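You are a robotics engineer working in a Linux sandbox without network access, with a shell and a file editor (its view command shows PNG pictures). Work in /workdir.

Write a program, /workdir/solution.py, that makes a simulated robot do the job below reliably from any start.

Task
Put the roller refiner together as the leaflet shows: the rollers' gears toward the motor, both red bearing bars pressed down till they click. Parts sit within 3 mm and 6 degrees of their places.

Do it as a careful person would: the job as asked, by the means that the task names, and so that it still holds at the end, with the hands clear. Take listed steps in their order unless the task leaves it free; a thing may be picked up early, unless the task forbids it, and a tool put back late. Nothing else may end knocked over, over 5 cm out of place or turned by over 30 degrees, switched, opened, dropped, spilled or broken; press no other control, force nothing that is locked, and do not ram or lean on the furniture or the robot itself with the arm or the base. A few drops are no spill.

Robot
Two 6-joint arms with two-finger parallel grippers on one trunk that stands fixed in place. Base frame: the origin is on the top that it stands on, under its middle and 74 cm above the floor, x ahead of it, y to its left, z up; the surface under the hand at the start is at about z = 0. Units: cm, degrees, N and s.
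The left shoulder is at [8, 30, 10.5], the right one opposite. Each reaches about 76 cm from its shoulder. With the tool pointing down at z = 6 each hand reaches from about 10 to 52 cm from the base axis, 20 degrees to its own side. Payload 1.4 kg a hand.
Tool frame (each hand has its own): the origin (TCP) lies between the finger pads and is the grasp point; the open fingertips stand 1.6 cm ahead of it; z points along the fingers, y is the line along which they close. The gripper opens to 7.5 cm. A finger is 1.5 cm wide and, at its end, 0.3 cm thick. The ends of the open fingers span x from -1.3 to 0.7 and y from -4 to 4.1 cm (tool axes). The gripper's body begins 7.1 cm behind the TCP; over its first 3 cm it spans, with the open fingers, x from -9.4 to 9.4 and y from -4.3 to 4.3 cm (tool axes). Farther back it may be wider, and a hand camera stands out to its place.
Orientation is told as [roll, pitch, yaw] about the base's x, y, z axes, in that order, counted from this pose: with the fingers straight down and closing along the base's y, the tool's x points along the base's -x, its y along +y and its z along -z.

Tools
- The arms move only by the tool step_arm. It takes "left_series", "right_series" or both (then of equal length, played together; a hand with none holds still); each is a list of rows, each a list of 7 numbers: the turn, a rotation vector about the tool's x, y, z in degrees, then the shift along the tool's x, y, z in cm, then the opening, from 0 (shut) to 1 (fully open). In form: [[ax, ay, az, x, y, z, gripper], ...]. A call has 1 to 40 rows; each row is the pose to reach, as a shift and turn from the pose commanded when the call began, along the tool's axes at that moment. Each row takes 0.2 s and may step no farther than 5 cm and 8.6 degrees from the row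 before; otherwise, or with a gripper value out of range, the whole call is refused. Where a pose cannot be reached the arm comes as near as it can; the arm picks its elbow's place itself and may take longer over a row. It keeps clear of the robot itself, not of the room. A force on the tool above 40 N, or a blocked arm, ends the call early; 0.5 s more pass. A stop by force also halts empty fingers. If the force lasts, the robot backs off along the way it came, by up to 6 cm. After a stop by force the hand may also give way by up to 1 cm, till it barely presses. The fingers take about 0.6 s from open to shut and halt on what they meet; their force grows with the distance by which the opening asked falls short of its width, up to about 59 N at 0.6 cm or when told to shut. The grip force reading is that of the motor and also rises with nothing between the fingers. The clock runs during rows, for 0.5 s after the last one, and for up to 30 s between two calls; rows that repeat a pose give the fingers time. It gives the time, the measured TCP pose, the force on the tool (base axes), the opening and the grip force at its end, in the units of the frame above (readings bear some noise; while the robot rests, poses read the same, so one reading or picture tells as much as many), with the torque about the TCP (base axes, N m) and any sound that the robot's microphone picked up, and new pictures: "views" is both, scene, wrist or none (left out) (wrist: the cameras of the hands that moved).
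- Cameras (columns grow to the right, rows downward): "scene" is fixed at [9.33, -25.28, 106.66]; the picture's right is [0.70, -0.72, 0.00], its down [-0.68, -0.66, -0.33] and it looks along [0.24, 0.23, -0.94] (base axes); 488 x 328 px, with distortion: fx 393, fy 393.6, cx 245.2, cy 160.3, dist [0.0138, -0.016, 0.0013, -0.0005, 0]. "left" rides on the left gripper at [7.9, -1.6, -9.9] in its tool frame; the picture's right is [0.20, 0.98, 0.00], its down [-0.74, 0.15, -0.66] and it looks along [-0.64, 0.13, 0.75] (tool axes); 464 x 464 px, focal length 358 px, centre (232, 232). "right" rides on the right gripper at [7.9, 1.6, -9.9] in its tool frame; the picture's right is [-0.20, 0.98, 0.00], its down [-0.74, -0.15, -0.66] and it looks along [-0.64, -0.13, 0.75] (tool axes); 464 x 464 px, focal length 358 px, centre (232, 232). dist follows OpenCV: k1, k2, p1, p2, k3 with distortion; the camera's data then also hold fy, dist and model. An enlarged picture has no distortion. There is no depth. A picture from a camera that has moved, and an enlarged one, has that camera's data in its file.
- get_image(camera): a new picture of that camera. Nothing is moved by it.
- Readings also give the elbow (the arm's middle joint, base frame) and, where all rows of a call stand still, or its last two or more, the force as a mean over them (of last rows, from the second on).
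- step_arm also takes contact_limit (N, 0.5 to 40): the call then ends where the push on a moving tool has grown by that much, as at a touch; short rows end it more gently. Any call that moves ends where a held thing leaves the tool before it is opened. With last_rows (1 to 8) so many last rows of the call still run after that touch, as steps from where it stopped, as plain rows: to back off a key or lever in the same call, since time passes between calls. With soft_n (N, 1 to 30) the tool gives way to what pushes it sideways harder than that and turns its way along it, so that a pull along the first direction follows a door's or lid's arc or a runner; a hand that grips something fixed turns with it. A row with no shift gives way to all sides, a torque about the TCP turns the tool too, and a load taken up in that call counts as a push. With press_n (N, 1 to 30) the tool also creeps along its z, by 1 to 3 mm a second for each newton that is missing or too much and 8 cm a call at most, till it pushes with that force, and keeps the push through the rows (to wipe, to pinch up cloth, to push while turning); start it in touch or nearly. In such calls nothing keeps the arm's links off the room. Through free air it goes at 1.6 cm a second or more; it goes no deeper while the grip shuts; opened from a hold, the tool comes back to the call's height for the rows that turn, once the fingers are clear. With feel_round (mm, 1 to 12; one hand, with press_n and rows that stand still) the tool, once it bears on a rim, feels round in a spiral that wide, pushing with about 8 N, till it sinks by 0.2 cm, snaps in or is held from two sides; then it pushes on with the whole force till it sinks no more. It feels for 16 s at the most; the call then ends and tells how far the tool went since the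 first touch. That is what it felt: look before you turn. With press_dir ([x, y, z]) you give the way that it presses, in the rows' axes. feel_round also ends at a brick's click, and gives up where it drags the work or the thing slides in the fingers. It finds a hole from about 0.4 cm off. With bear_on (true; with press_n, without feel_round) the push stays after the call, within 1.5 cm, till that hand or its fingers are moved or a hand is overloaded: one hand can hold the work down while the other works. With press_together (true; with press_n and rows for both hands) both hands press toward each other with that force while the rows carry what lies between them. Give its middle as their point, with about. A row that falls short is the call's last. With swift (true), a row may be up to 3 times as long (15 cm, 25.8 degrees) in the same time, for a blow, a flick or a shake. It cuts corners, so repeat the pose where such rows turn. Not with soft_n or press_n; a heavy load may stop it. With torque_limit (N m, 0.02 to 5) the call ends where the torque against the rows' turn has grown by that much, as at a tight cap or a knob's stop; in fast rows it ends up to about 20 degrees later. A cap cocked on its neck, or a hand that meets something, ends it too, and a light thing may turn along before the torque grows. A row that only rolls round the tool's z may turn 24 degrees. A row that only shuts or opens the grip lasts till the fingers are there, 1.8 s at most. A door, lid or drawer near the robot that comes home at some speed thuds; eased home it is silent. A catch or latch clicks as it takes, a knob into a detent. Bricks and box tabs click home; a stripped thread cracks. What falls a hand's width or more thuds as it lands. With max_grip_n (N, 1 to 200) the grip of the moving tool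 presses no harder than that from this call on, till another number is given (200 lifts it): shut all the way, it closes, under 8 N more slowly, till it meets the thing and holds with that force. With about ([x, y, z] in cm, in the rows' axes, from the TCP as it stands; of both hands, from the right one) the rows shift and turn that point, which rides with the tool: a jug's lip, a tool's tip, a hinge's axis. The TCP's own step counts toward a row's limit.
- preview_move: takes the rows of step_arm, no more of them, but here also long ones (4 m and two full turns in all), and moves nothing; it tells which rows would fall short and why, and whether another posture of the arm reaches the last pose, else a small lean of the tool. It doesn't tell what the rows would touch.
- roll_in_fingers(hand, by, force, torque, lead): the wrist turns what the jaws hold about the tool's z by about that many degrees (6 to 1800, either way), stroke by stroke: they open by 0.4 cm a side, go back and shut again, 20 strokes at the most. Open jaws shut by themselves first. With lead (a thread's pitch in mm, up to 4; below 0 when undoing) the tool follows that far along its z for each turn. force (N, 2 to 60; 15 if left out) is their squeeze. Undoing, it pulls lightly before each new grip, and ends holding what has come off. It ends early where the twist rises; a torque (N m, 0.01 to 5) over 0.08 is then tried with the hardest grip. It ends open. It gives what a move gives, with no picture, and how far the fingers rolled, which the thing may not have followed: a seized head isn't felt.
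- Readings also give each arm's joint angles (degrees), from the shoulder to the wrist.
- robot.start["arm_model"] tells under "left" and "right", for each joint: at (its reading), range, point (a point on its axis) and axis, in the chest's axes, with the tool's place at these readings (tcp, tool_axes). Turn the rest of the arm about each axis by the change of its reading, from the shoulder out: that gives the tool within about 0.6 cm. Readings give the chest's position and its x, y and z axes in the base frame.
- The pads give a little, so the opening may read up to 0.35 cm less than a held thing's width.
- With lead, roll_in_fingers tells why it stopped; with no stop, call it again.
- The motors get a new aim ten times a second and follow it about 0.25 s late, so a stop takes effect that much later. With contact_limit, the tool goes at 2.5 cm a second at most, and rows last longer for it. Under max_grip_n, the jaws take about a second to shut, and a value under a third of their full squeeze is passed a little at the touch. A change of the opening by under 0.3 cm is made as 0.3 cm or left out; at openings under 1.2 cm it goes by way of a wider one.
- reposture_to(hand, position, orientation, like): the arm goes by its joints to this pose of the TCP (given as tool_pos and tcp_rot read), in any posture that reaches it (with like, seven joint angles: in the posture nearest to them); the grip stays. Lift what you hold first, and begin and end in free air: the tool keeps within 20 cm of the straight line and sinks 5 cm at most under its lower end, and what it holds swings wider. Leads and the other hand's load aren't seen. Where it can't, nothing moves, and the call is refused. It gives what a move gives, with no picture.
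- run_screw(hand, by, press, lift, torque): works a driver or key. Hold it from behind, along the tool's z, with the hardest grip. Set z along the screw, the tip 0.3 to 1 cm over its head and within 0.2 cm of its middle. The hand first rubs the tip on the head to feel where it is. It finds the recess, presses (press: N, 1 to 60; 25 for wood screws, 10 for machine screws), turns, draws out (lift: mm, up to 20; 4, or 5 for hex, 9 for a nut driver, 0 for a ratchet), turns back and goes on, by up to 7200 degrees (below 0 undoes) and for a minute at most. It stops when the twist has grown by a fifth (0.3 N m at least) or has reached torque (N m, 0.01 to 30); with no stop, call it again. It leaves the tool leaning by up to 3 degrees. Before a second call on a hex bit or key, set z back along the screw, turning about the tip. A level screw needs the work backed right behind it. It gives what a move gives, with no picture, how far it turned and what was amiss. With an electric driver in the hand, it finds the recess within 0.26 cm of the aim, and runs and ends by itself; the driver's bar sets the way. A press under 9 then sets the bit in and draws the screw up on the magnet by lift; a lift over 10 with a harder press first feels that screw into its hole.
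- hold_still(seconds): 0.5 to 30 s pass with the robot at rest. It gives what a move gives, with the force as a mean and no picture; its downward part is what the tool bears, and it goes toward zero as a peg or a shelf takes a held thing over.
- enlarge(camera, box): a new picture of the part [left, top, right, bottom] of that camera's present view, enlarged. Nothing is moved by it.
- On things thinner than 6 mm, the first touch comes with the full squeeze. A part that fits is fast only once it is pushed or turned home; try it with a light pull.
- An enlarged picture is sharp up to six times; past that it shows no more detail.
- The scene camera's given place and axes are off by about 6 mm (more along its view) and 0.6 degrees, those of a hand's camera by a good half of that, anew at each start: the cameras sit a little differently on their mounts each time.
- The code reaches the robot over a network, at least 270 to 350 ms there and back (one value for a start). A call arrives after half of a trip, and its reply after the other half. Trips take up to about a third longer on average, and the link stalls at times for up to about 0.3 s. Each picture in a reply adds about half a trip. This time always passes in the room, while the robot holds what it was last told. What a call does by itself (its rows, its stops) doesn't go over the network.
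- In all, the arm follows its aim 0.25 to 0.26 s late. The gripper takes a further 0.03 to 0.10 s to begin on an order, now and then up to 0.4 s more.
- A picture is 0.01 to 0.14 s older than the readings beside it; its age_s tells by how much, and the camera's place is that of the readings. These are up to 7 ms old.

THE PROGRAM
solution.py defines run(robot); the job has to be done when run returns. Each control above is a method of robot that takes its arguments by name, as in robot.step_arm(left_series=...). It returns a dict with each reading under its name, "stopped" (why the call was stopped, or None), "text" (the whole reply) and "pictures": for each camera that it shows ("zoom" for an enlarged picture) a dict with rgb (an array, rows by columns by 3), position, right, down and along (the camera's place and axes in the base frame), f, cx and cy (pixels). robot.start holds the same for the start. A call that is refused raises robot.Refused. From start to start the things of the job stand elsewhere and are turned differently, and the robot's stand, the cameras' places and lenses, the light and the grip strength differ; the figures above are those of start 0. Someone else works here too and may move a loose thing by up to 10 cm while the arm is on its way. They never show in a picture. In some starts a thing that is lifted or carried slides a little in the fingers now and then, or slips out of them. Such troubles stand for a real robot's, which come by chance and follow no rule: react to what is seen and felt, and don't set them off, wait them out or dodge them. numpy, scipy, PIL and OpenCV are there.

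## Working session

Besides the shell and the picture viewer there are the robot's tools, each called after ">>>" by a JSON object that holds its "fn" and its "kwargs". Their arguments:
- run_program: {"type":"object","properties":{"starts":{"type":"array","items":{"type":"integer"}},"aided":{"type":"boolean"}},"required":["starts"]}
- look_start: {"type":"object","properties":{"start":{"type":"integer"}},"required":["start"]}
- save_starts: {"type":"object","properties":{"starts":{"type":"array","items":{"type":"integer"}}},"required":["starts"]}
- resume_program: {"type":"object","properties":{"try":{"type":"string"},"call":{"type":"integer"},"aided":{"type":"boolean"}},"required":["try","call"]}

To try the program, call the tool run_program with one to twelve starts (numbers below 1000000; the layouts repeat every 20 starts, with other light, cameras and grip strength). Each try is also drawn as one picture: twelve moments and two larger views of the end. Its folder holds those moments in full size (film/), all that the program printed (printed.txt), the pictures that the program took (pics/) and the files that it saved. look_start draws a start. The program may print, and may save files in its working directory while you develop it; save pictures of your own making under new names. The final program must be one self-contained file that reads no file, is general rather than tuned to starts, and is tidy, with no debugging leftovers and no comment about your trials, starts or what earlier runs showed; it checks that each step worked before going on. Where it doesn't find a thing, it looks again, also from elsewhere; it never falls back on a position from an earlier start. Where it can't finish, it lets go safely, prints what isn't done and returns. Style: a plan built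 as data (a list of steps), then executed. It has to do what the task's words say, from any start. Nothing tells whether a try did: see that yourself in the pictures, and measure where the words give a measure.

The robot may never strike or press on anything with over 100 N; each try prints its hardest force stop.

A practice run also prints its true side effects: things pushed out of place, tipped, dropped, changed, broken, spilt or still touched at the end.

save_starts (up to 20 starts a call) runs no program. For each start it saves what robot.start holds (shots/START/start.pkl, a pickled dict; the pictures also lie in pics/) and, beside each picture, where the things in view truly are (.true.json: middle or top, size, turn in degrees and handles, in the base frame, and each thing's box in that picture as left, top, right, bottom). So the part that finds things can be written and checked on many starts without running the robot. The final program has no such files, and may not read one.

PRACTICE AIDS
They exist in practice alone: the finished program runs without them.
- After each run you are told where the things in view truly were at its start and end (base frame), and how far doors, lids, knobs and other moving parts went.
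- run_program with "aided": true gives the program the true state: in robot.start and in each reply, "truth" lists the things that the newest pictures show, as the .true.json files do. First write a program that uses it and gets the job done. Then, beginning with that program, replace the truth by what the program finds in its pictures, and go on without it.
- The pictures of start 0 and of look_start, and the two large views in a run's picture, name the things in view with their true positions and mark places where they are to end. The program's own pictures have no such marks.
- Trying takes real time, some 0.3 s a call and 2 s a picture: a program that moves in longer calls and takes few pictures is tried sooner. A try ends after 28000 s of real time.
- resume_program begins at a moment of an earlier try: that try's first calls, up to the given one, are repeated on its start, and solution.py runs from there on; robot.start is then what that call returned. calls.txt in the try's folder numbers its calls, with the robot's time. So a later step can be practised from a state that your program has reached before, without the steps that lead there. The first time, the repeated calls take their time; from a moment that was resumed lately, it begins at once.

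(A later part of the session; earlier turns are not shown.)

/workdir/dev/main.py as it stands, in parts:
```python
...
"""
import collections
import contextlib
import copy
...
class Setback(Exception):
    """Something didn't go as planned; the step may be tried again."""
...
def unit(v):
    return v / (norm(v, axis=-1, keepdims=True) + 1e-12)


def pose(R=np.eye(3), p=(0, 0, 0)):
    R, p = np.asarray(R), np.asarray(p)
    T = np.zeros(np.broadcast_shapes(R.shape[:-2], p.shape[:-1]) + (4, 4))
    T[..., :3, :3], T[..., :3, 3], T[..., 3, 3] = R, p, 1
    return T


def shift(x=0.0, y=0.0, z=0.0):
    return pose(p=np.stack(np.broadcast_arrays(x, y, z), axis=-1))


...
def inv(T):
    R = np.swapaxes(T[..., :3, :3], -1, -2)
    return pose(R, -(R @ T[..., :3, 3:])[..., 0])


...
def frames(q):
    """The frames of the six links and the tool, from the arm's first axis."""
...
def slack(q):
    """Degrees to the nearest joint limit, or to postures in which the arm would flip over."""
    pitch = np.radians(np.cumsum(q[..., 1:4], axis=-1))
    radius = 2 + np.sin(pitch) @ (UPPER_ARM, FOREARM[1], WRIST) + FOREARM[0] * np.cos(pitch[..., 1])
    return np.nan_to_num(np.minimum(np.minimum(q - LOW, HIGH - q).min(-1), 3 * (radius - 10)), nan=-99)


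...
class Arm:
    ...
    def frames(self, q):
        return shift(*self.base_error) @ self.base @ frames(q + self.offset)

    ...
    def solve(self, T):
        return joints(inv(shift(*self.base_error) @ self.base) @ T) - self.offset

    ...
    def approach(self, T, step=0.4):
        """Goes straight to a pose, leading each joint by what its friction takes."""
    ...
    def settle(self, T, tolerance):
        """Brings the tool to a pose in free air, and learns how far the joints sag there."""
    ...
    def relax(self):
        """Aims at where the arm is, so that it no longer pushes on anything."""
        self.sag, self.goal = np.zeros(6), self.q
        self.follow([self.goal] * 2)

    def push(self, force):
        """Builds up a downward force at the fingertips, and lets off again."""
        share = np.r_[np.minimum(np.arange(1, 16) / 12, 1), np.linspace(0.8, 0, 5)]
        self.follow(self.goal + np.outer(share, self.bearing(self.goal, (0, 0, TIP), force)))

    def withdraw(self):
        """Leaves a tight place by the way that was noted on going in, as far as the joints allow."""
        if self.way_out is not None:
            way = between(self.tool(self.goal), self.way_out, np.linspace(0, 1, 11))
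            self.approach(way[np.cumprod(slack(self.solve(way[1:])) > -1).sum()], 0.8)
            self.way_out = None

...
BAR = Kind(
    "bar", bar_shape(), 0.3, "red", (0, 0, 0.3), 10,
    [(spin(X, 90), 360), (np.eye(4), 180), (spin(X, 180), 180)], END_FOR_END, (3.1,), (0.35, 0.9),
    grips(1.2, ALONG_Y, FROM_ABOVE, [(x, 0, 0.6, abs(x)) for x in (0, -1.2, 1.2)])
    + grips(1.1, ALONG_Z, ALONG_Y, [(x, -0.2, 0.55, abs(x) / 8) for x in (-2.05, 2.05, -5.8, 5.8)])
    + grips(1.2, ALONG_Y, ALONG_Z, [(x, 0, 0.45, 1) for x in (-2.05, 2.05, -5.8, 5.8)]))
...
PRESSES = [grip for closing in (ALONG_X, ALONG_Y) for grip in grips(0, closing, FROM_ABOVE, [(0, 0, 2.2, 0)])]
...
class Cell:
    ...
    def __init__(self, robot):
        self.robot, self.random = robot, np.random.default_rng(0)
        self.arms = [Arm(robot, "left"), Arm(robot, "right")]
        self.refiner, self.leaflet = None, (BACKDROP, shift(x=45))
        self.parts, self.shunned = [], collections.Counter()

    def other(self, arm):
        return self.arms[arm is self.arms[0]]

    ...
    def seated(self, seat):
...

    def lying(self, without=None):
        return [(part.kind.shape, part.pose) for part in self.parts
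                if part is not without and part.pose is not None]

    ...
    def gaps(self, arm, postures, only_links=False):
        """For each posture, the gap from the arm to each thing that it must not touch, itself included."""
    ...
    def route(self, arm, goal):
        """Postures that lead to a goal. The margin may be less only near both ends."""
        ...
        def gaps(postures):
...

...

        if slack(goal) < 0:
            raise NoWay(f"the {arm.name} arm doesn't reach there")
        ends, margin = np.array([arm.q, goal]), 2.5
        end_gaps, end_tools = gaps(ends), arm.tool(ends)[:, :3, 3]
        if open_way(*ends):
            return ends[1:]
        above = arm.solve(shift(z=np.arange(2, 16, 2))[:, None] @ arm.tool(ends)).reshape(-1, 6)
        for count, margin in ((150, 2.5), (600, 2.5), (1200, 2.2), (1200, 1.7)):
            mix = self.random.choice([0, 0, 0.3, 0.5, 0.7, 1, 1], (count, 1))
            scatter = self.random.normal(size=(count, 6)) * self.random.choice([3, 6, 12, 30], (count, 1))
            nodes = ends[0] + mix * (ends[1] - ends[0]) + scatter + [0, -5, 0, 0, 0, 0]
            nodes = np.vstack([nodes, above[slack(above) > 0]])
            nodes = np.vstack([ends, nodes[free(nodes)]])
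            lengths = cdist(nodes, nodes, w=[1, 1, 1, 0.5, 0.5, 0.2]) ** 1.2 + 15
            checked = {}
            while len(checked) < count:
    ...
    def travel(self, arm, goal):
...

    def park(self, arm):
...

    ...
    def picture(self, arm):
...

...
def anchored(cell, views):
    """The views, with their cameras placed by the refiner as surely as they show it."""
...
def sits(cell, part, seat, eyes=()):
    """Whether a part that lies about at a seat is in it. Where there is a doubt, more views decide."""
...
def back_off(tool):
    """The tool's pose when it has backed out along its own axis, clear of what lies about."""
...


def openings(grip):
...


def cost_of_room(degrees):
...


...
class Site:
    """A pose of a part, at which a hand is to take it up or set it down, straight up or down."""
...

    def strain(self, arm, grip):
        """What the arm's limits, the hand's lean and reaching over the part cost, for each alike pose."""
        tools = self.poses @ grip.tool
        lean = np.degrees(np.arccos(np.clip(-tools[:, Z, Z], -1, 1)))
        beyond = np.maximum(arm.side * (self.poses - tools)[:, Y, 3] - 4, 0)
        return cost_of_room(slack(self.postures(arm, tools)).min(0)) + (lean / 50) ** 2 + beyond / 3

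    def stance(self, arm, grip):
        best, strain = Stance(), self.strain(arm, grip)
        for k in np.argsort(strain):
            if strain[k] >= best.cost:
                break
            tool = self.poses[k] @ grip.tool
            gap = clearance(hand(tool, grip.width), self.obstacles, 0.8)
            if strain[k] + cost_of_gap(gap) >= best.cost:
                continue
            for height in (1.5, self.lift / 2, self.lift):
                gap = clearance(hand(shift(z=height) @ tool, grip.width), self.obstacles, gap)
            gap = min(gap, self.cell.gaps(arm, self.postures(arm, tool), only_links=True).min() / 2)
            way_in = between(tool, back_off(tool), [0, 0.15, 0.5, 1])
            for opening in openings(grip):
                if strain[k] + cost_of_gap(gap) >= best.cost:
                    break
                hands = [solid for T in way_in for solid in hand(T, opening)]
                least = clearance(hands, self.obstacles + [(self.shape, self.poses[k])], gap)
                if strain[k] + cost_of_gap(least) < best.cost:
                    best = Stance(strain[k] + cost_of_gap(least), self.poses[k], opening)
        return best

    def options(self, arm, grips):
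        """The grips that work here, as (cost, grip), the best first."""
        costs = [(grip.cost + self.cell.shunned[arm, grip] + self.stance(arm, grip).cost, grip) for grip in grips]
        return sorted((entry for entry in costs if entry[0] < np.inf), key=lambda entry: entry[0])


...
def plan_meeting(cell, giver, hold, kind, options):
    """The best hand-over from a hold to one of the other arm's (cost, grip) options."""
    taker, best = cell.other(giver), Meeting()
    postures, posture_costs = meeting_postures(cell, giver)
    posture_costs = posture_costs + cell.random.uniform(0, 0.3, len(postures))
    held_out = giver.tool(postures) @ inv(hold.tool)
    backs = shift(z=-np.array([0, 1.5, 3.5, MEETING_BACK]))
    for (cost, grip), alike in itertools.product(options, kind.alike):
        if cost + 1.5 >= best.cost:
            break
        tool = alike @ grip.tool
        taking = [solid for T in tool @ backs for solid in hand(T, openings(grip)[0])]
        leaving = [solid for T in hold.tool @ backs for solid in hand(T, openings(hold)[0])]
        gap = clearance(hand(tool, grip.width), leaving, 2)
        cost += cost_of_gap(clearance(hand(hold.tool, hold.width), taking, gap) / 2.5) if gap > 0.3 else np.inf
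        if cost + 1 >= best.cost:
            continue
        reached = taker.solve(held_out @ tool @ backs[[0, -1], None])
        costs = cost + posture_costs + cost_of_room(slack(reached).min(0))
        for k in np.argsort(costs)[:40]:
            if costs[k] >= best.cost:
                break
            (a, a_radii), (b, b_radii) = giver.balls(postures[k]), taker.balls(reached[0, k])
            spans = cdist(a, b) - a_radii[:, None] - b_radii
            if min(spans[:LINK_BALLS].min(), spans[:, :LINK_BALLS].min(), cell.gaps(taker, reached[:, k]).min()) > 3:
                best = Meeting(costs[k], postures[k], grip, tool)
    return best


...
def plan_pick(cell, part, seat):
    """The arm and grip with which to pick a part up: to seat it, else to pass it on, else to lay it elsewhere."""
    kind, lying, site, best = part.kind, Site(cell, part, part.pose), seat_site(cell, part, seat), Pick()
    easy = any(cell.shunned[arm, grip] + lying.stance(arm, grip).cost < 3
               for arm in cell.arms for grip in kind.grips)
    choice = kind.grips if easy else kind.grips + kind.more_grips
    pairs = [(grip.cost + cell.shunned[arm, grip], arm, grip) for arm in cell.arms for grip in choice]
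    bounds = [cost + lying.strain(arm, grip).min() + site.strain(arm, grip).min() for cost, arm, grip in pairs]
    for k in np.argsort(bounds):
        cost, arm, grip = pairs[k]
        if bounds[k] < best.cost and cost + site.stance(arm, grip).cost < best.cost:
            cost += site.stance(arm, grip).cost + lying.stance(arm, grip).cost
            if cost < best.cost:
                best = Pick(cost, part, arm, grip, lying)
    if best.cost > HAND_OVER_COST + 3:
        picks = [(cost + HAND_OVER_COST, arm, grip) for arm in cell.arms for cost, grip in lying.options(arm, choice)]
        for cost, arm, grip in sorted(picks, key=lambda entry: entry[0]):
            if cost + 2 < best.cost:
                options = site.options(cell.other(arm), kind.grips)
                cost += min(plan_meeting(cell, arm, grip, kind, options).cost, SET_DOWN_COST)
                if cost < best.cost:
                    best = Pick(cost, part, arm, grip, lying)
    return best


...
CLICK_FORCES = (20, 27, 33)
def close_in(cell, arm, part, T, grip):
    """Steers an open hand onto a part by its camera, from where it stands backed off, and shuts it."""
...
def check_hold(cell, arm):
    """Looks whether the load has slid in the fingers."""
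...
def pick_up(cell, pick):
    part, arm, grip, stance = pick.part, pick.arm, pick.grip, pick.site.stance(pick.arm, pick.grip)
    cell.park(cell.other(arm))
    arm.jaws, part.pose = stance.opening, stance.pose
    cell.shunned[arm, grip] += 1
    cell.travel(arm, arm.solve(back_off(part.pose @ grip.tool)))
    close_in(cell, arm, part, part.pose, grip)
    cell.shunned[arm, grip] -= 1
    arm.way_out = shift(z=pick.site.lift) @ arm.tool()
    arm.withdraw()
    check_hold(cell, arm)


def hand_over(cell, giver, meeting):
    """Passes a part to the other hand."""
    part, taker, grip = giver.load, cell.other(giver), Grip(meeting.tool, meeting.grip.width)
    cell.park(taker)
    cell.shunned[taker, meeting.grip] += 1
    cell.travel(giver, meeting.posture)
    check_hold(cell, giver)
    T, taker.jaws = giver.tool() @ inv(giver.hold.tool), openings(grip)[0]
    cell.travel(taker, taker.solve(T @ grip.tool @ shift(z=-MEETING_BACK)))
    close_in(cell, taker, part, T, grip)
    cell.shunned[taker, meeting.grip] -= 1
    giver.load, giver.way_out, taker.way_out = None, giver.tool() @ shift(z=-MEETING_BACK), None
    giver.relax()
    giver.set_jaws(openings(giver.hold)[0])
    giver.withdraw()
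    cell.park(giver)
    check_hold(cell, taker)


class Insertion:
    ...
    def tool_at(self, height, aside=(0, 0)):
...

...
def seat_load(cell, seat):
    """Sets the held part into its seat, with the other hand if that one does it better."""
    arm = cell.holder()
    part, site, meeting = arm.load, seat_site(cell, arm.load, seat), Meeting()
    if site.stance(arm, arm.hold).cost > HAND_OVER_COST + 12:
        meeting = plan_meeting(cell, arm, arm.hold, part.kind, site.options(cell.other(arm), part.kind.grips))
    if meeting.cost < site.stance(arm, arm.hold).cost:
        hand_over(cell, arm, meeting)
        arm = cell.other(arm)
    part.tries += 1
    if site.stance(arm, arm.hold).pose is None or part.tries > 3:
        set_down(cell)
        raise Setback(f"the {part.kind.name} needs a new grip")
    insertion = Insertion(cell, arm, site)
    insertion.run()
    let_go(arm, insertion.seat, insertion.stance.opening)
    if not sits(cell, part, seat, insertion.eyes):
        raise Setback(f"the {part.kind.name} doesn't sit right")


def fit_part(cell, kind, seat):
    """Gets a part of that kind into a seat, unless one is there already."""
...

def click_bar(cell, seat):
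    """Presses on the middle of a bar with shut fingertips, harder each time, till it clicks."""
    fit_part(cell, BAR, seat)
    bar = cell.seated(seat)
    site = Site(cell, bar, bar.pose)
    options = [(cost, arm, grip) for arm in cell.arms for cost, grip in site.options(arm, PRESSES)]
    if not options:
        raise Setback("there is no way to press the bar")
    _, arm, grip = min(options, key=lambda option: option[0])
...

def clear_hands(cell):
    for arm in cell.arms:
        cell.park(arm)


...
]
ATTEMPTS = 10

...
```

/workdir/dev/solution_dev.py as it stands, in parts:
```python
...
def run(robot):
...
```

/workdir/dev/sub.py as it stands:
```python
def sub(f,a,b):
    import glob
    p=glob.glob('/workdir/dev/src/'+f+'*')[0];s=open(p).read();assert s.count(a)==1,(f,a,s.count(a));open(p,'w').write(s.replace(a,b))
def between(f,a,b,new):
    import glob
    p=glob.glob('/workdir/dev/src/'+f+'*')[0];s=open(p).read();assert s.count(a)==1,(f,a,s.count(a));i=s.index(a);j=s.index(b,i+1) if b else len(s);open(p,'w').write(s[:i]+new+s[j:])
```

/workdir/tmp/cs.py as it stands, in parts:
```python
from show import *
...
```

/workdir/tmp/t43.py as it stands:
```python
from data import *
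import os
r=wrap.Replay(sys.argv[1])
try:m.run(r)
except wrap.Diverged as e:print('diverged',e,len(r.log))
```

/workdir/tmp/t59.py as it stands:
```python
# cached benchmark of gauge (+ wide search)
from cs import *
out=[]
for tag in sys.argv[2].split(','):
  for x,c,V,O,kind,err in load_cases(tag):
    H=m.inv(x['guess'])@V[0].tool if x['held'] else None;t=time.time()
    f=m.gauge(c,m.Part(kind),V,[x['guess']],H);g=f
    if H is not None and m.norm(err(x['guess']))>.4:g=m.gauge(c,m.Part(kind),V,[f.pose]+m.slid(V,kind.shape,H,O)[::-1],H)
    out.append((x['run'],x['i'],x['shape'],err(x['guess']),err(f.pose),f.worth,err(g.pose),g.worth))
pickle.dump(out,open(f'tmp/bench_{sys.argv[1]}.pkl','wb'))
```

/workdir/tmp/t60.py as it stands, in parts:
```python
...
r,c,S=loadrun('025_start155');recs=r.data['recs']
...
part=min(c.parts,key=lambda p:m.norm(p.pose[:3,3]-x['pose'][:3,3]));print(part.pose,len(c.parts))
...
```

```bash
cd /workdir; PYTHONPATH=dev python3 - <<'E'
from sub import *
sub('60','''self.parts, self.shunned = [], collections.Counter()''','''self.parts, self.shunned = [], []''')
sub('60','''    def lying(self, without=None):''','''    @contextlib.contextmanager
    def risking(self, arm, posture):
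        """Notes a posture as one to shun, should a setback come of it."""
        try:
            yield
        except Setback as setback:
            self.shunned.append((arm, posture, 8 if isinstance(setback, NoWay) else 1.5))
            raise

    def dislike(self, arm, postures):
        """What postures cost for being like shunned ones."""
        return sum(cost * np.nan_to_num(np.exp(-(norm(postures - posture, axis=-1) / 30) ** 2))
                   for owner, posture, cost in self.shunned if owner is arm)

    def lying(self, without=None):''')
sub('60','(1200, 2.2), (1200, 1.7)):','(1200, 1.8), (1200, 1.2)):')
sub('10','import collections\n','')
between('70','    def strain(self, arm, grip):','    def stance(','''    def strain(self, arm, grip):
        """For each alike pose, what the arm's limits, a lean, a grazing view and reaching over the part cost."""
        tools = self.poses @ grip.tool
        postures, sight_line = self.postures(arm, tools), tools[:, :3, :3] @ unit(arm.mount[:3, 3])
        lean, slant = np.degrees(np.arccos(np.clip([-tools[:, Z, Z], sight_line[:, Z]], -1, 1)))
        beyond = np.maximum(arm.side * (self.poses - tools)[:, Y, 3] - 4, 0)
        return (cost_of_room(slack(postures).min(0)) + (lean / 50) ** 2 + (np.maximum(slant - 55, 0) / 20) ** 2
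                + beyond / 3 + self.cell.dislike(arm, postures[0]))

''')
sub('70','costs = [(grip.cost + self.cell.shunned[arm, grip] + self.stance','costs = [(grip.cost + self.stance')
sub('70','''    posture_costs = posture_costs + cell.random.uniform(0, 0.3, len(postures))''','''    posture_costs = posture_costs + cell.dislike(giver, postures)''')
sub('70','''    easy = any(cell.shunned[arm, grip] + lying.stance(arm, grip).cost < 3
               for arm in cell.arms for grip in kind.grips)''','''    easy = any(lying.stance(arm, grip).cost < 3 for arm in cell.arms for grip in kind.grips)''')
sub('70','''pairs = [(grip.cost + cell.shunned[arm, grip], arm, grip) for''','''pairs = [(grip.cost, arm, grip) for''')
sub('80','''    cell.shunned[arm, grip] += 1
    cell.travel(arm, arm.solve(back_off(part.pose @ grip.tool)))
    close_in(cell, arm, part, part.pose, grip)
    cell.shunned[arm, grip] -= 1
''','''    with cell.risking(arm, arm.solve(part.pose @ grip.tool)):
        cell.travel(arm, arm.solve(back_off(part.pose @ grip.tool)))
        close_in(cell, arm, part, part.pose, grip)
''')
between('80','''    cell.shunned[taker, meeting.grip] += 1''','''    giver.load, giver.way_out''','''    with cell.risking(giver, meeting.posture):
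        cell.travel(giver, meeting.posture)
        check_hold(cell, giver)
        T, taker.jaws = giver.tool() @ inv(giver.hold.tool), openings(grip)[0]
        cell.travel(taker, taker.solve(T @ grip.tool @ shift(z=-MEETING_BACK)))
        close_in(cell, taker, part, T, grip)
''')
sub('80','''    insertion.run()
''','''    with cell.risking(arm, arm.solve(insertion.tool_at(0))):
        insertion.run()
''')
between('80','def click_bar(','def clear_hands','''def press(cell, arm, tool):
    """Presses down with shut fingertips from a pose just over something, harder each time, till it clicks."""
    clicks, arm.jaws = arm.clicks, 0
    cell.park(cell.other(arm))
    cell.travel(arm, arm.solve(back_off(tool)))
    arm.way_out = arm.tool()
    arm.settle(shift(z=0.5) @ tool, 0.2)
    tool = arm.tool() @ inv(anchored(cell, [cell.picture(arm)])[0].tool) @ tool
    arm.settle(shift(z=0.3) @ tool, 0.1)
    arm.approach(shift(z=-0.7) @ tool)
    arm.relax()
    for force in CLICK_FORCES:
        if arm.clicks == clicks:
            arm.push(force)
    arm.withdraw()
    return arm.clicks > clicks


def click_bar(cell, seat):
    """Presses on the middle of a bar. It may have clicked already as it was set in."""
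    fit_part(cell, BAR, seat)
    bar = cell.seated(seat)
    site = Site(cell, bar, bar.pose)
    options = [(cost, arm, grip) for arm in cell.arms for cost, grip in site.options(arm, PRESSES)]
    if not options:
        raise Setback("there is no way to press the bar")
    _, arm, grip = min(options, key=lambda option: option[0])
    tool = site.stance(arm, grip).pose @ grip.tool
    with cell.risking(arm, arm.solve(tool)):
        if not press(cell, arm, tool):
            bars = sum(part.kind is BAR and part.seat is not None for part in cell.parts)
            if not sits(cell, bar, seat, [arm]) or sum(arm.clicks for arm in cell.arms) < bars:
                raise Setback("the bar hasn't clicked")


''')
sub('90','ATTEMPTS = 10','ATTEMPTS = 16')
E
grep -n shunned dev/src/*; cat > tmp/t61.py <<'E'
from t60 import *
G=m.BAR.grips+m.BAR.more_grips;read0=arm.read
for gi in(63,360,275,237):
    g=G[gi];st=site.stance(arm,g);T=st.pose@g.tool;q=arm.solve(m.back_off(T));arm.opening=st.opening;arm.load=None
    for back in(0,1):
        t=time.time()
        if back:arm.read=arm.base@m.frames(arm.solve(m.shift(z=site.lift)@T))[-1];arm.load=part;arm.hold=g;arm.opening=1.1;q=m.PARKED*[-1,1,1,1,1,1]
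        else:arm.read=read0
        try:w=c.route(arm,q);d=np.vstack([np.linspace(a,b,30) for a,b in zip(np.vstack([arm.q,w]),w)]);print(gi,back,len(w),c.gaps(arm,d).min(0),f'{time.time()-t:.0f}s')
        except m.NoWay as e:print(gi,back,e,f'{time.time()-t:.0f}s')
E
./py tmp/t61.py
```

```text
dev/src/55_parts.py:7:    """The tool's pose in a part's frame, the width between the pads, and how much it is shunned."""
dev/src/60_cell.py:31:        self.parts, self.shunned = [], []
dev/src/60_cell.py:48:            self.shunned.append((arm, posture, 8 if isinstance(setback, NoWay) else 1.5))
dev/src/60_cell.py:52:        """What postures cost for being like shunned ones."""
dev/src/60_cell.py:54:                   for owner, posture, cost in self.shunned if owner is arm)
dev/src/80_skills.py:272:    cell.shunned[arm, grip] += 1
[[  0.86   0.01  -0.51   4.63]
 [ -0.51   0.04  -0.86 -14.02]
 [  0.01   1.     0.03   0.66]
 [  0.     0.     0.     1.  ]] 7
[ 34.63 -24.8   94.71  69.38   0.02   0.02] 0.0
[-35.06 -24.98  95.09  69.49  -0.38   0.03] 3.47
63 0 the right arm finds no free way 29s
63 1 the right arm finds no free way 42s
360 0 the right arm finds no free way 29s
360 1 the right arm finds no free way 44s
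275 0 3 [4.67 4.24 0.66 8.78 2.3  6.13 8.68 6.34 6.96 3.74] 0s
275 1 4 [3.97 3.82 0.5  7.86 2.39 5.94 7.31 6.22 6.8  2.11] 0s
237 0 4 [4.29 4.4  1.31 8.96 2.5  6.08 8.31 6.07 7.61 2.6 ] 0s
237 1 4 [3.9  4.01 0.5  7.3  3.83 6.24 7.57 7.31 6.8  1.23] 0sTraceback (most recent call last):
  File "<stdin>", line 54, in <module>
  File "/workdir/dev/sub.py", line 6, in between
    p=glob.glob('/workdir/dev/src/'+f+'*')[0];s=open(p).read();assert s.count(a)==1,(f,a,s.count(a));i=s.index(a);j=s.index(b,i+1) if b else len(s);open(p,'w').write(s[:i]+new+s[j:])
                                                                                                                    ~~~~~~~^^^^^^^
ValueError: substring not found
```

```bash
cd /workdir; PYTHONPATH=dev python3 - <<'E'
from sub import *
between('80','def click_bar(',None,'''def press(cell, arm, tool):
    """Presses down with shut fingertips from a pose just over something, harder each time, till it clicks."""
    clicks, arm.jaws = arm.clicks, 0
    cell.park(cell.other(arm))
    cell.travel(arm, arm.solve(back_off(tool)))
    arm.way_out = arm.tool()
    arm.settle(shift(z=0.5) @ tool, 0.2)
    tool = arm.tool() @ inv(anchored(cell, [cell.picture(arm)])[0].tool) @ tool
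    arm.settle(shift(z=0.3) @ tool, 0.1)
    arm.approach(shift(z=-0.7) @ tool)
    arm.relax()
    for force in CLICK_FORCES:
        if arm.clicks == clicks:
            arm.push(force)
    arm.withdraw()
    return arm.clicks > clicks


def click_bar(cell, seat):
    """Presses on the middle of a bar. It may have clicked already as it was set in."""
    fit_part(cell, BAR, seat)
    bar = cell.seated(seat)
    site = Site(cell, bar, bar.pose)
    options = [(cost, arm, grip) for arm in cell.arms for cost, grip in site.options(arm, PRESSES)]
    if not options:
        raise Setback("there is no way to press the bar")
    _, arm, grip = min(options, key=lambda option: option[0])
    tool = site.stance(arm, grip).pose @ grip.tool
    with cell.risking(arm, arm.solve(tool)):
        if not press(cell, arm, tool):
            bars = sum(part.kind is BAR and part.seat is not None for part in cell.parts)
            if not sits(cell, bar, seat, [arm]) or sum(arm.clicks for arm in cell.arms) < bars:
                raise Setback("the bar hasn't clicked")
''')
sub('90','ATTEMPTS = 10','ATTEMPTS = 16')
sub('55','and how much it is shunned','and what it costs to choose it')
E
head -8 dev/src/90_plan.py; cat tmp/t18.py; cat tmp/t17.py
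```

```text
def clear_hands(cell):
    for arm in cell.arms:
        cell.park(arm)


# -------------------------------------------------------------------- plan
from data import *
KN={'refiner roller':m.ROLLER,'bearing bar':m.BAR,'feed hopper':m.HOPPER,'drip pan':m.PAN,'take-off chute':m.CHUTE}
from main import shift,spin,X,Y,Z
SEATS=[x[2] for x in m.PLAN if len(x[2])==2]
def desc(kind,g):
    p=m.carry(g.tool,[(0,0,m.TIP-m.PAD)])[0];return f'g{(kind.grips+kind.more_grips).index(g)} w{g.width} at{p.round(1)} z{g.tool[:3,2].round(1)}'
def setup(s):
    import os
    c,V,C,truth=loadc(s);f=f'tmp/leaf{s}.pkl'
    if not os.path.exists(f):pickle.dump(m.find_leaflet(V+C,c.refiner),open(f,'wb'))
    c.leaflet=(m.LEAFLET,pickle.load(open(f,'rb')))
    c.parts=[m.Part(KN[n],T) for n,T in pickle.load(open(f'tmp/parts{s}.pkl','rb'))]
    return c
lean=lambda T:round(np.degrees(np.arccos(-T[2,2])))
if __name__=='__main__':
  for s in map(int,sys.argv[1:]):
    c=setup(s);print('start',s)
    for kind,seat in SEATS:
      for rep in range(3):
        t=time.time();pk=min((m.plan_pick(c,p,seat) for p in c.parts if p.kind is kind and p.seat is None),key=lambda p:p.cost)
        part=pk.part or [p for p in c.parts if p.kind is kind and p.seat is None][0];site=m.seat_site(c,part,seat)
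        if pk.arm is None:print('  ',kind.name,'FAIL');break
        arm,g,st,cost=pk.arm,pk.grip,pk.site.stance(pk.arm,pk.grip),pk.cost;se=site.stance(arm,g)
        line=f'  {kind.name:6} {arm.name[0]} {cost:.1f} {desc(kind,g)} pick {st.cost:.1f} o{st.opening:.1f} l{lean(st.pose@g.tool)}';part.pose=None
        if se.cost>m.HAND_OVER_COST+12:
            me=m.plan_meeting(c,arm,g,kind,site.options(c.other(arm),kind.grips))
            if me.cost<se.cost:
                line+=f' MEET {me.cost:.1f} {desc(kind,me.grip)}';arm,g=c.other(arm),me.grip;se=site.stance(arm,g)
        arm.load,arm.hold,arm.opening=part,g,g.width
        if se.pose is None:
            fs=m.free_site(c,arm);part.pose=fs.stance(arm,g).pose;print(line,'SETDOWN',part.pose[:3,3],f'{time.time()-t:.1f}s');arm.load=None;arm.opening=7.5;continue
        line+=f' seat {se.cost:.1f} o{se.opening:.1f} l{lean(se.pose@g.tool)} {time.time()-t:.1f}s'
        arm.load=None;arm.opening=7.5;part.seat=seat;part.pose=c.refiner@seat
        if kind is m.BAR:
            site=m.Site(c,part,part.pose);o=min([(cost,a,g) for a in c.arms for cost,g in site.options(a,m.PRESSES)],key=lambda x:x[0],default=None)
            line+=f' PRESS {o[0]:.1f} {o[1].name[0]} l{lean(site.stance(o[1],o[2]).pose@o[2].tool)}' if o else ' NOPRESS'
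        print(line,flush=True);break
      part.seat=seat;part.pose=c.refiner@seat
"""finder test on scan sets (numbers) or runs (names)"""
from show import *
import itertools
K=[('refiner roller',m.ROLLER)]*3+[('bearing bar',m.BAR)]*2+[('feed hopper',m.HOPPER),('drip pan',m.PAN),('take-off chute',m.CHUTE)]
for s in sys.argv[1:]:
    if s.isdigit():c,V,C,truth=loadc(int(s));V=V+C
    else:
        r,c,S=loadrun(s);recs=r.data['recs'];last=max(v[0] for x in recs[:20] for v in x['views'])+1
        V=[mkview(r,c,i) for i in range(last) if r.log[i][0]=='get_image'];truth=[t for v in V for t in r.log[v.index][2]['truth']]
    t=time.time();line=f'{s[-3:]}:';c.parts=[m.Part(k) for _,k in K]
    R=[x for x in truth if x['name']=='roller refiner'][0];off=m.carry(c.refiner,[(3.1,-.6,0)])[0]-R['centre'];off[2]=0
    for (name,k),part in zip(K,c.parts):
        tc=np.array([x['centre'] for x in truth if x['name']==name])+off;best=m.Fit(None);line+=' | '+k.name
        for p,fl in m.places_for(c,part,V):
            f=m.recognise(k,p,fl,V,c.scenery(part))
            e=m.norm(m.carry(f.pose,[k.shape.middle])[0]-tc,axis=1).min()
            if f.worth>1.5 or e<1.2:line+=f' {f.worth:.0f}'+(f'*{f.credit:.1f}' if f.credit<1 else '')+(f'(!{e:.0f})' if e>1.2 else '')
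            else:line+=' .'
            best=max(best,f,key=lambda f:f.worth)
            if best.worth>10:break
        part.pose=best.pose
    print(line,round(time.time()-t),flush=True)
```

```bash
cd /workdir; ./py -c "import main"; (./py tmp/t18.py 0 1 2 3 4 5 6 7 8 9 > tmp/p1.txt 2>&1 &  sleep 2; ./py tmp/t18.py 10 11 12 13 14 15 16 17 18 > tmp/p2.txt 2>&1; wait); cat tmp/p1.txt tmp/p2.txt | grep -E "start|pan|FAIL|SETD|NOPR|Err" | cut -c1-150 | sed 's/  */ /g' | paste -sd' ' | sed 's/start/\nstart/g'
```

```text
start 0  pan l 6.1 g1 w0.1 at[8.4 0. 1.2] z[ 0. -0.3 -0.9] pick 1.5 o2.5 l22 seat 4.6 o2.5 l20 0.4s 
start 1  pan r 9.5 g1 w0.1 at[8.4 0. 1.2] z[ 0. -0.3 -0.9] pick 3.4 o2.5 l12 seat 6.0 o2.5 l20 0.6s 
start 2  pan r 7.3 g1 w0.1 at[8.4 0. 1.2] z[ 0. -0.3 -0.9] pick 1.3 o2.5 l18 seat 6.0 o2.5 l20 0.7s 
start 3  pan l 5.7 g1 w0.1 at[8.4 0. 1.2] z[ 0. -0.3 -0.9] pick 1.2 o2.5 l5 seat 4.6 o2.5 l20 0.6s 
start 4  pan r 6.4 g6 w0.1 at[8.4 0. 1.2] z[ 0. 0.3 -0.9] pick 1.9 o2.5 l29 seat 4.6 o2.5 l20 0.5s 
start 5  pan l 5.9 g1 w0.1 at[8.4 0. 1.2] z[ 0. -0.3 -0.9] pick 1.4 o2.5 l20 seat 4.6 o2.5 l20 0.4s 
start 6  pan l 5.9 g1 w0.1 at[8.4 0. 1.2] z[ 0. -0.3 -0.9] pick 1.3 o2.5 l18 seat 4.6 o2.5 l20 0.6s 
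start 7  pan l 6.6 g1 w0.1 at[8.4 0. 1.2] z[ 0. -0.3 -0.9] pick 2.1 o1.3 l18 seat 4.6 o2.5 l20 0.9s 
start 8  pan l 10.7 g6 w0.1 at[8.4 0. 1.2] z[ 0. 0.3 -0.9] pick 2.8 o2.5 l18 seat 7.9 o2.5 l20 0.6s 
start 9  pan r 6.1 g6 w0.1 at[8.4 0. 1.2] z[ 0. 0.3 -0.9] pick 1.6 o2.5 l23 seat 4.6 o2.5 l20 0.6s 
start 10  pan r 6.3 g6 w0.1 at[8.4 0. 1.2] z[ 0. 0.3 -0.9] pick 1.7 o2.5 l26 seat 4.6 o2.5 l20 0.7s 
start 11  pan r 10.8 g10 w0.1 at[ 8.4 -1.5 1.2] z[ 0. -0.6 -0.8] pick 2.9 o2.5 l32 seat 7.4 o2.5 l35 0.4s 
start 12  pan l 5.9 g1 w0.1 at[8.4 0. 1.2] z[ 0. -0.3 -0.9] pick 1.3 o1.5 l18 seat 4.6 o2.5 l20 0.5s 
start 13  pan r 11.1 g10 w0.1 at[ 8.4 -1.5 1.2] z[ 0. -0.6 -0.8] pick 3.3 o2.5 l38 seat 7.3 o2.5 l35 1.7s 
start 14  pan r 5.9 g6 w0.1 at[8.4 0. 1.2] z[ 0. 0.3 -0.9] pick 1.4 o2.5 l19 seat 4.6 o2.5 l20 0.8s  bar r 59.7 g62 w1.1 at[ 5.8 -0.2 0.6] z[0. 1. 0.] pick 1.0 o2.5 l2 SETDOWN [17.93 0.57 1.5 ] 0.8s 
start 15  pan r 6.2 g6 w0.1 at[8.4 0. 1.2] z[ 0. 0.3 -0.9] pick 1.6 o2.5 l20 seat 4.5 o2.5 l20 0.7s 
start 16  pan r 6.0 g6 w0.1 at[8.4 0. 1.2] z[ 0. 0.3 -0.9] pick 1.5 o2.5 l22 seat 4.6 o2.5 l20 0.8s 
start 17  pan l 16.0 g12 w0.1 at[ 8.4 -1.5 1.2] z[ 0. 0. -1.] pick 2.0 o1.3 l5 MEET 5.5 g6 w0.1 at[8.4 0. 1.2] z[ 0. 0.3 -0.9] seat 4.6 o2.5 l20 1.6s  chute r 59.2 g31 w0.2 at[ 0.3 -3.6 2.3] z[ 0. 0. -1.] pick 0.6 o2.6 l19 SETDOWN [17.04 -0.47 0.23] 0.9s 
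start 18  pan l 5.9 g1 w0.1 at[8.4 0. 1.2] z[ 0. -0.3 -0.9] pick 1.3 o2.5 l19 seat 4.6 o2.5 l20 0.5s
```

```bash
cd /workdir; (./py tmp/t17.py 0 1 2 3 4 5 6 7 8 9 > tmp/f1.txt 2>&1 &  sleep 2; ./py tmp/t17.py 10 11 12 13 14 15 16 17 18 025_start159 > tmp/f2.txt 2>&1; wait); cat tmp/f1.txt tmp/f2.txt | sed 's/roller //g'
```

```text
0: | 17 | 17 | 17 | bar 21 | bar 27 | hopper 15 | pan 12 | chute 13 13
1: | 15*0.9 | 18 | 17 | bar 22 | bar 19 | hopper 23 | pan 12 | chute 14 12
2: | 18 | 17 | 17 | bar 19 | bar 24 | hopper 21 | pan 10 | chute 11 13
3: | 13 | 16 | 18 | bar 22 | bar 23 | hopper 20 | pan 10 8 . . . 3*0.5(!43) . . 4(!8) . | chute 12 21
4: | 15 | 17 | 16 | bar 22 | bar 16 | hopper 17 | pan 10 3*0.4(!1) 3(!2) 3(!62) . 2*0.5(!97) . . . . | chute 15 21
5: | 16 | 14 | 13 | bar 20 | bar . 15 | hopper 17 | pan 7 7 . . 2*0.5(!50) . 2*0.7(!11) 4*0.8(!97) . . | chute 13 24
6: | 18 | 16 | 17 | bar 23 | bar 23 | hopper 18 | pan 15 | chute 12 13
7: | 15*1.0 | 14 | 15 | bar 18 | bar 15 | hopper 18 | pan 8 . 8 . 4*0.9(!95) . 2*0.4(!44) . 2(!7) . | chute 14 20
8: | 15 | 17 | 15 | bar 20 | bar 22 | hopper 14 | pan 13 | chute 12 13
9: | 17 | 12*0.7 | 15 | bar 23 | bar 13 | hopper 18 | pan 9 6 . 3(!8) 4(!7) 3*1.0(!62) . . . . | chute 15 22
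10: | 17 | 14 | 15 | bar 20 | bar 21 | hopper 20 | pan 11 | chute 12 13
11: | 17 | 17 | 18 | bar 22 | bar 21 | hopper 15 | pan 14 | chute 11 13
12: | 15 | 16 | 17 | bar 22 | bar 9 . 12 | hopper 17 | pan 10 12 | chute 12 17
13: | 15 | 15 | 14 | bar 26 | bar 12 | hopper 17 | pan 11 | chute 13 13
14: | 14 | 17 | 18 | bar 20 | bar 15 | hopper 16 | pan 8 7 . . . . 2(!63) 4(!67) . . | chute 15 21
15: | 19 | 19 | 18 | bar 25 | bar 19 | hopper 18 | pan 13 | chute 2(!54) 3(!62) 10*0.7 19
16: | 17 | 16 | 16 | bar 21 | bar 15 | hopper 19 | pan 13 | chute 13 13
17: | 18 | 15 | 17 | bar 18 | bar 26 | hopper 15 | pan 8 8 . 3*0.9(!4) 2(!9) 3*0.4(!49) 2*0.6(!96) . . . | chute 10 9 . . 2*0.5(!24) . 9 . . . 43
18: | 18 | 15 | 18 | bar 25 | bar 17 | hopper 19 | pan 13 | chute 13 13
159: | 12*0.8 | 14 | 14 | bar 22 | bar 16 | hopper 19 | pan 14 | chute 15 13
```

```bash
cd /workdir; ./py -c "import main"; cp -r dev/src dev/src_ctx8a; cat solution.py; timeout 200 ./py tmp/t43.py runs/025_start140 2>&1 | tail -5
```

```text
import sys;sys.path.insert(0,'/workdir/dev')
import main, devrun
def run(robot):
    devrun.run(robot, main)
Step: look over the table
Step: set the pan between the walls
diverged 80 560
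```

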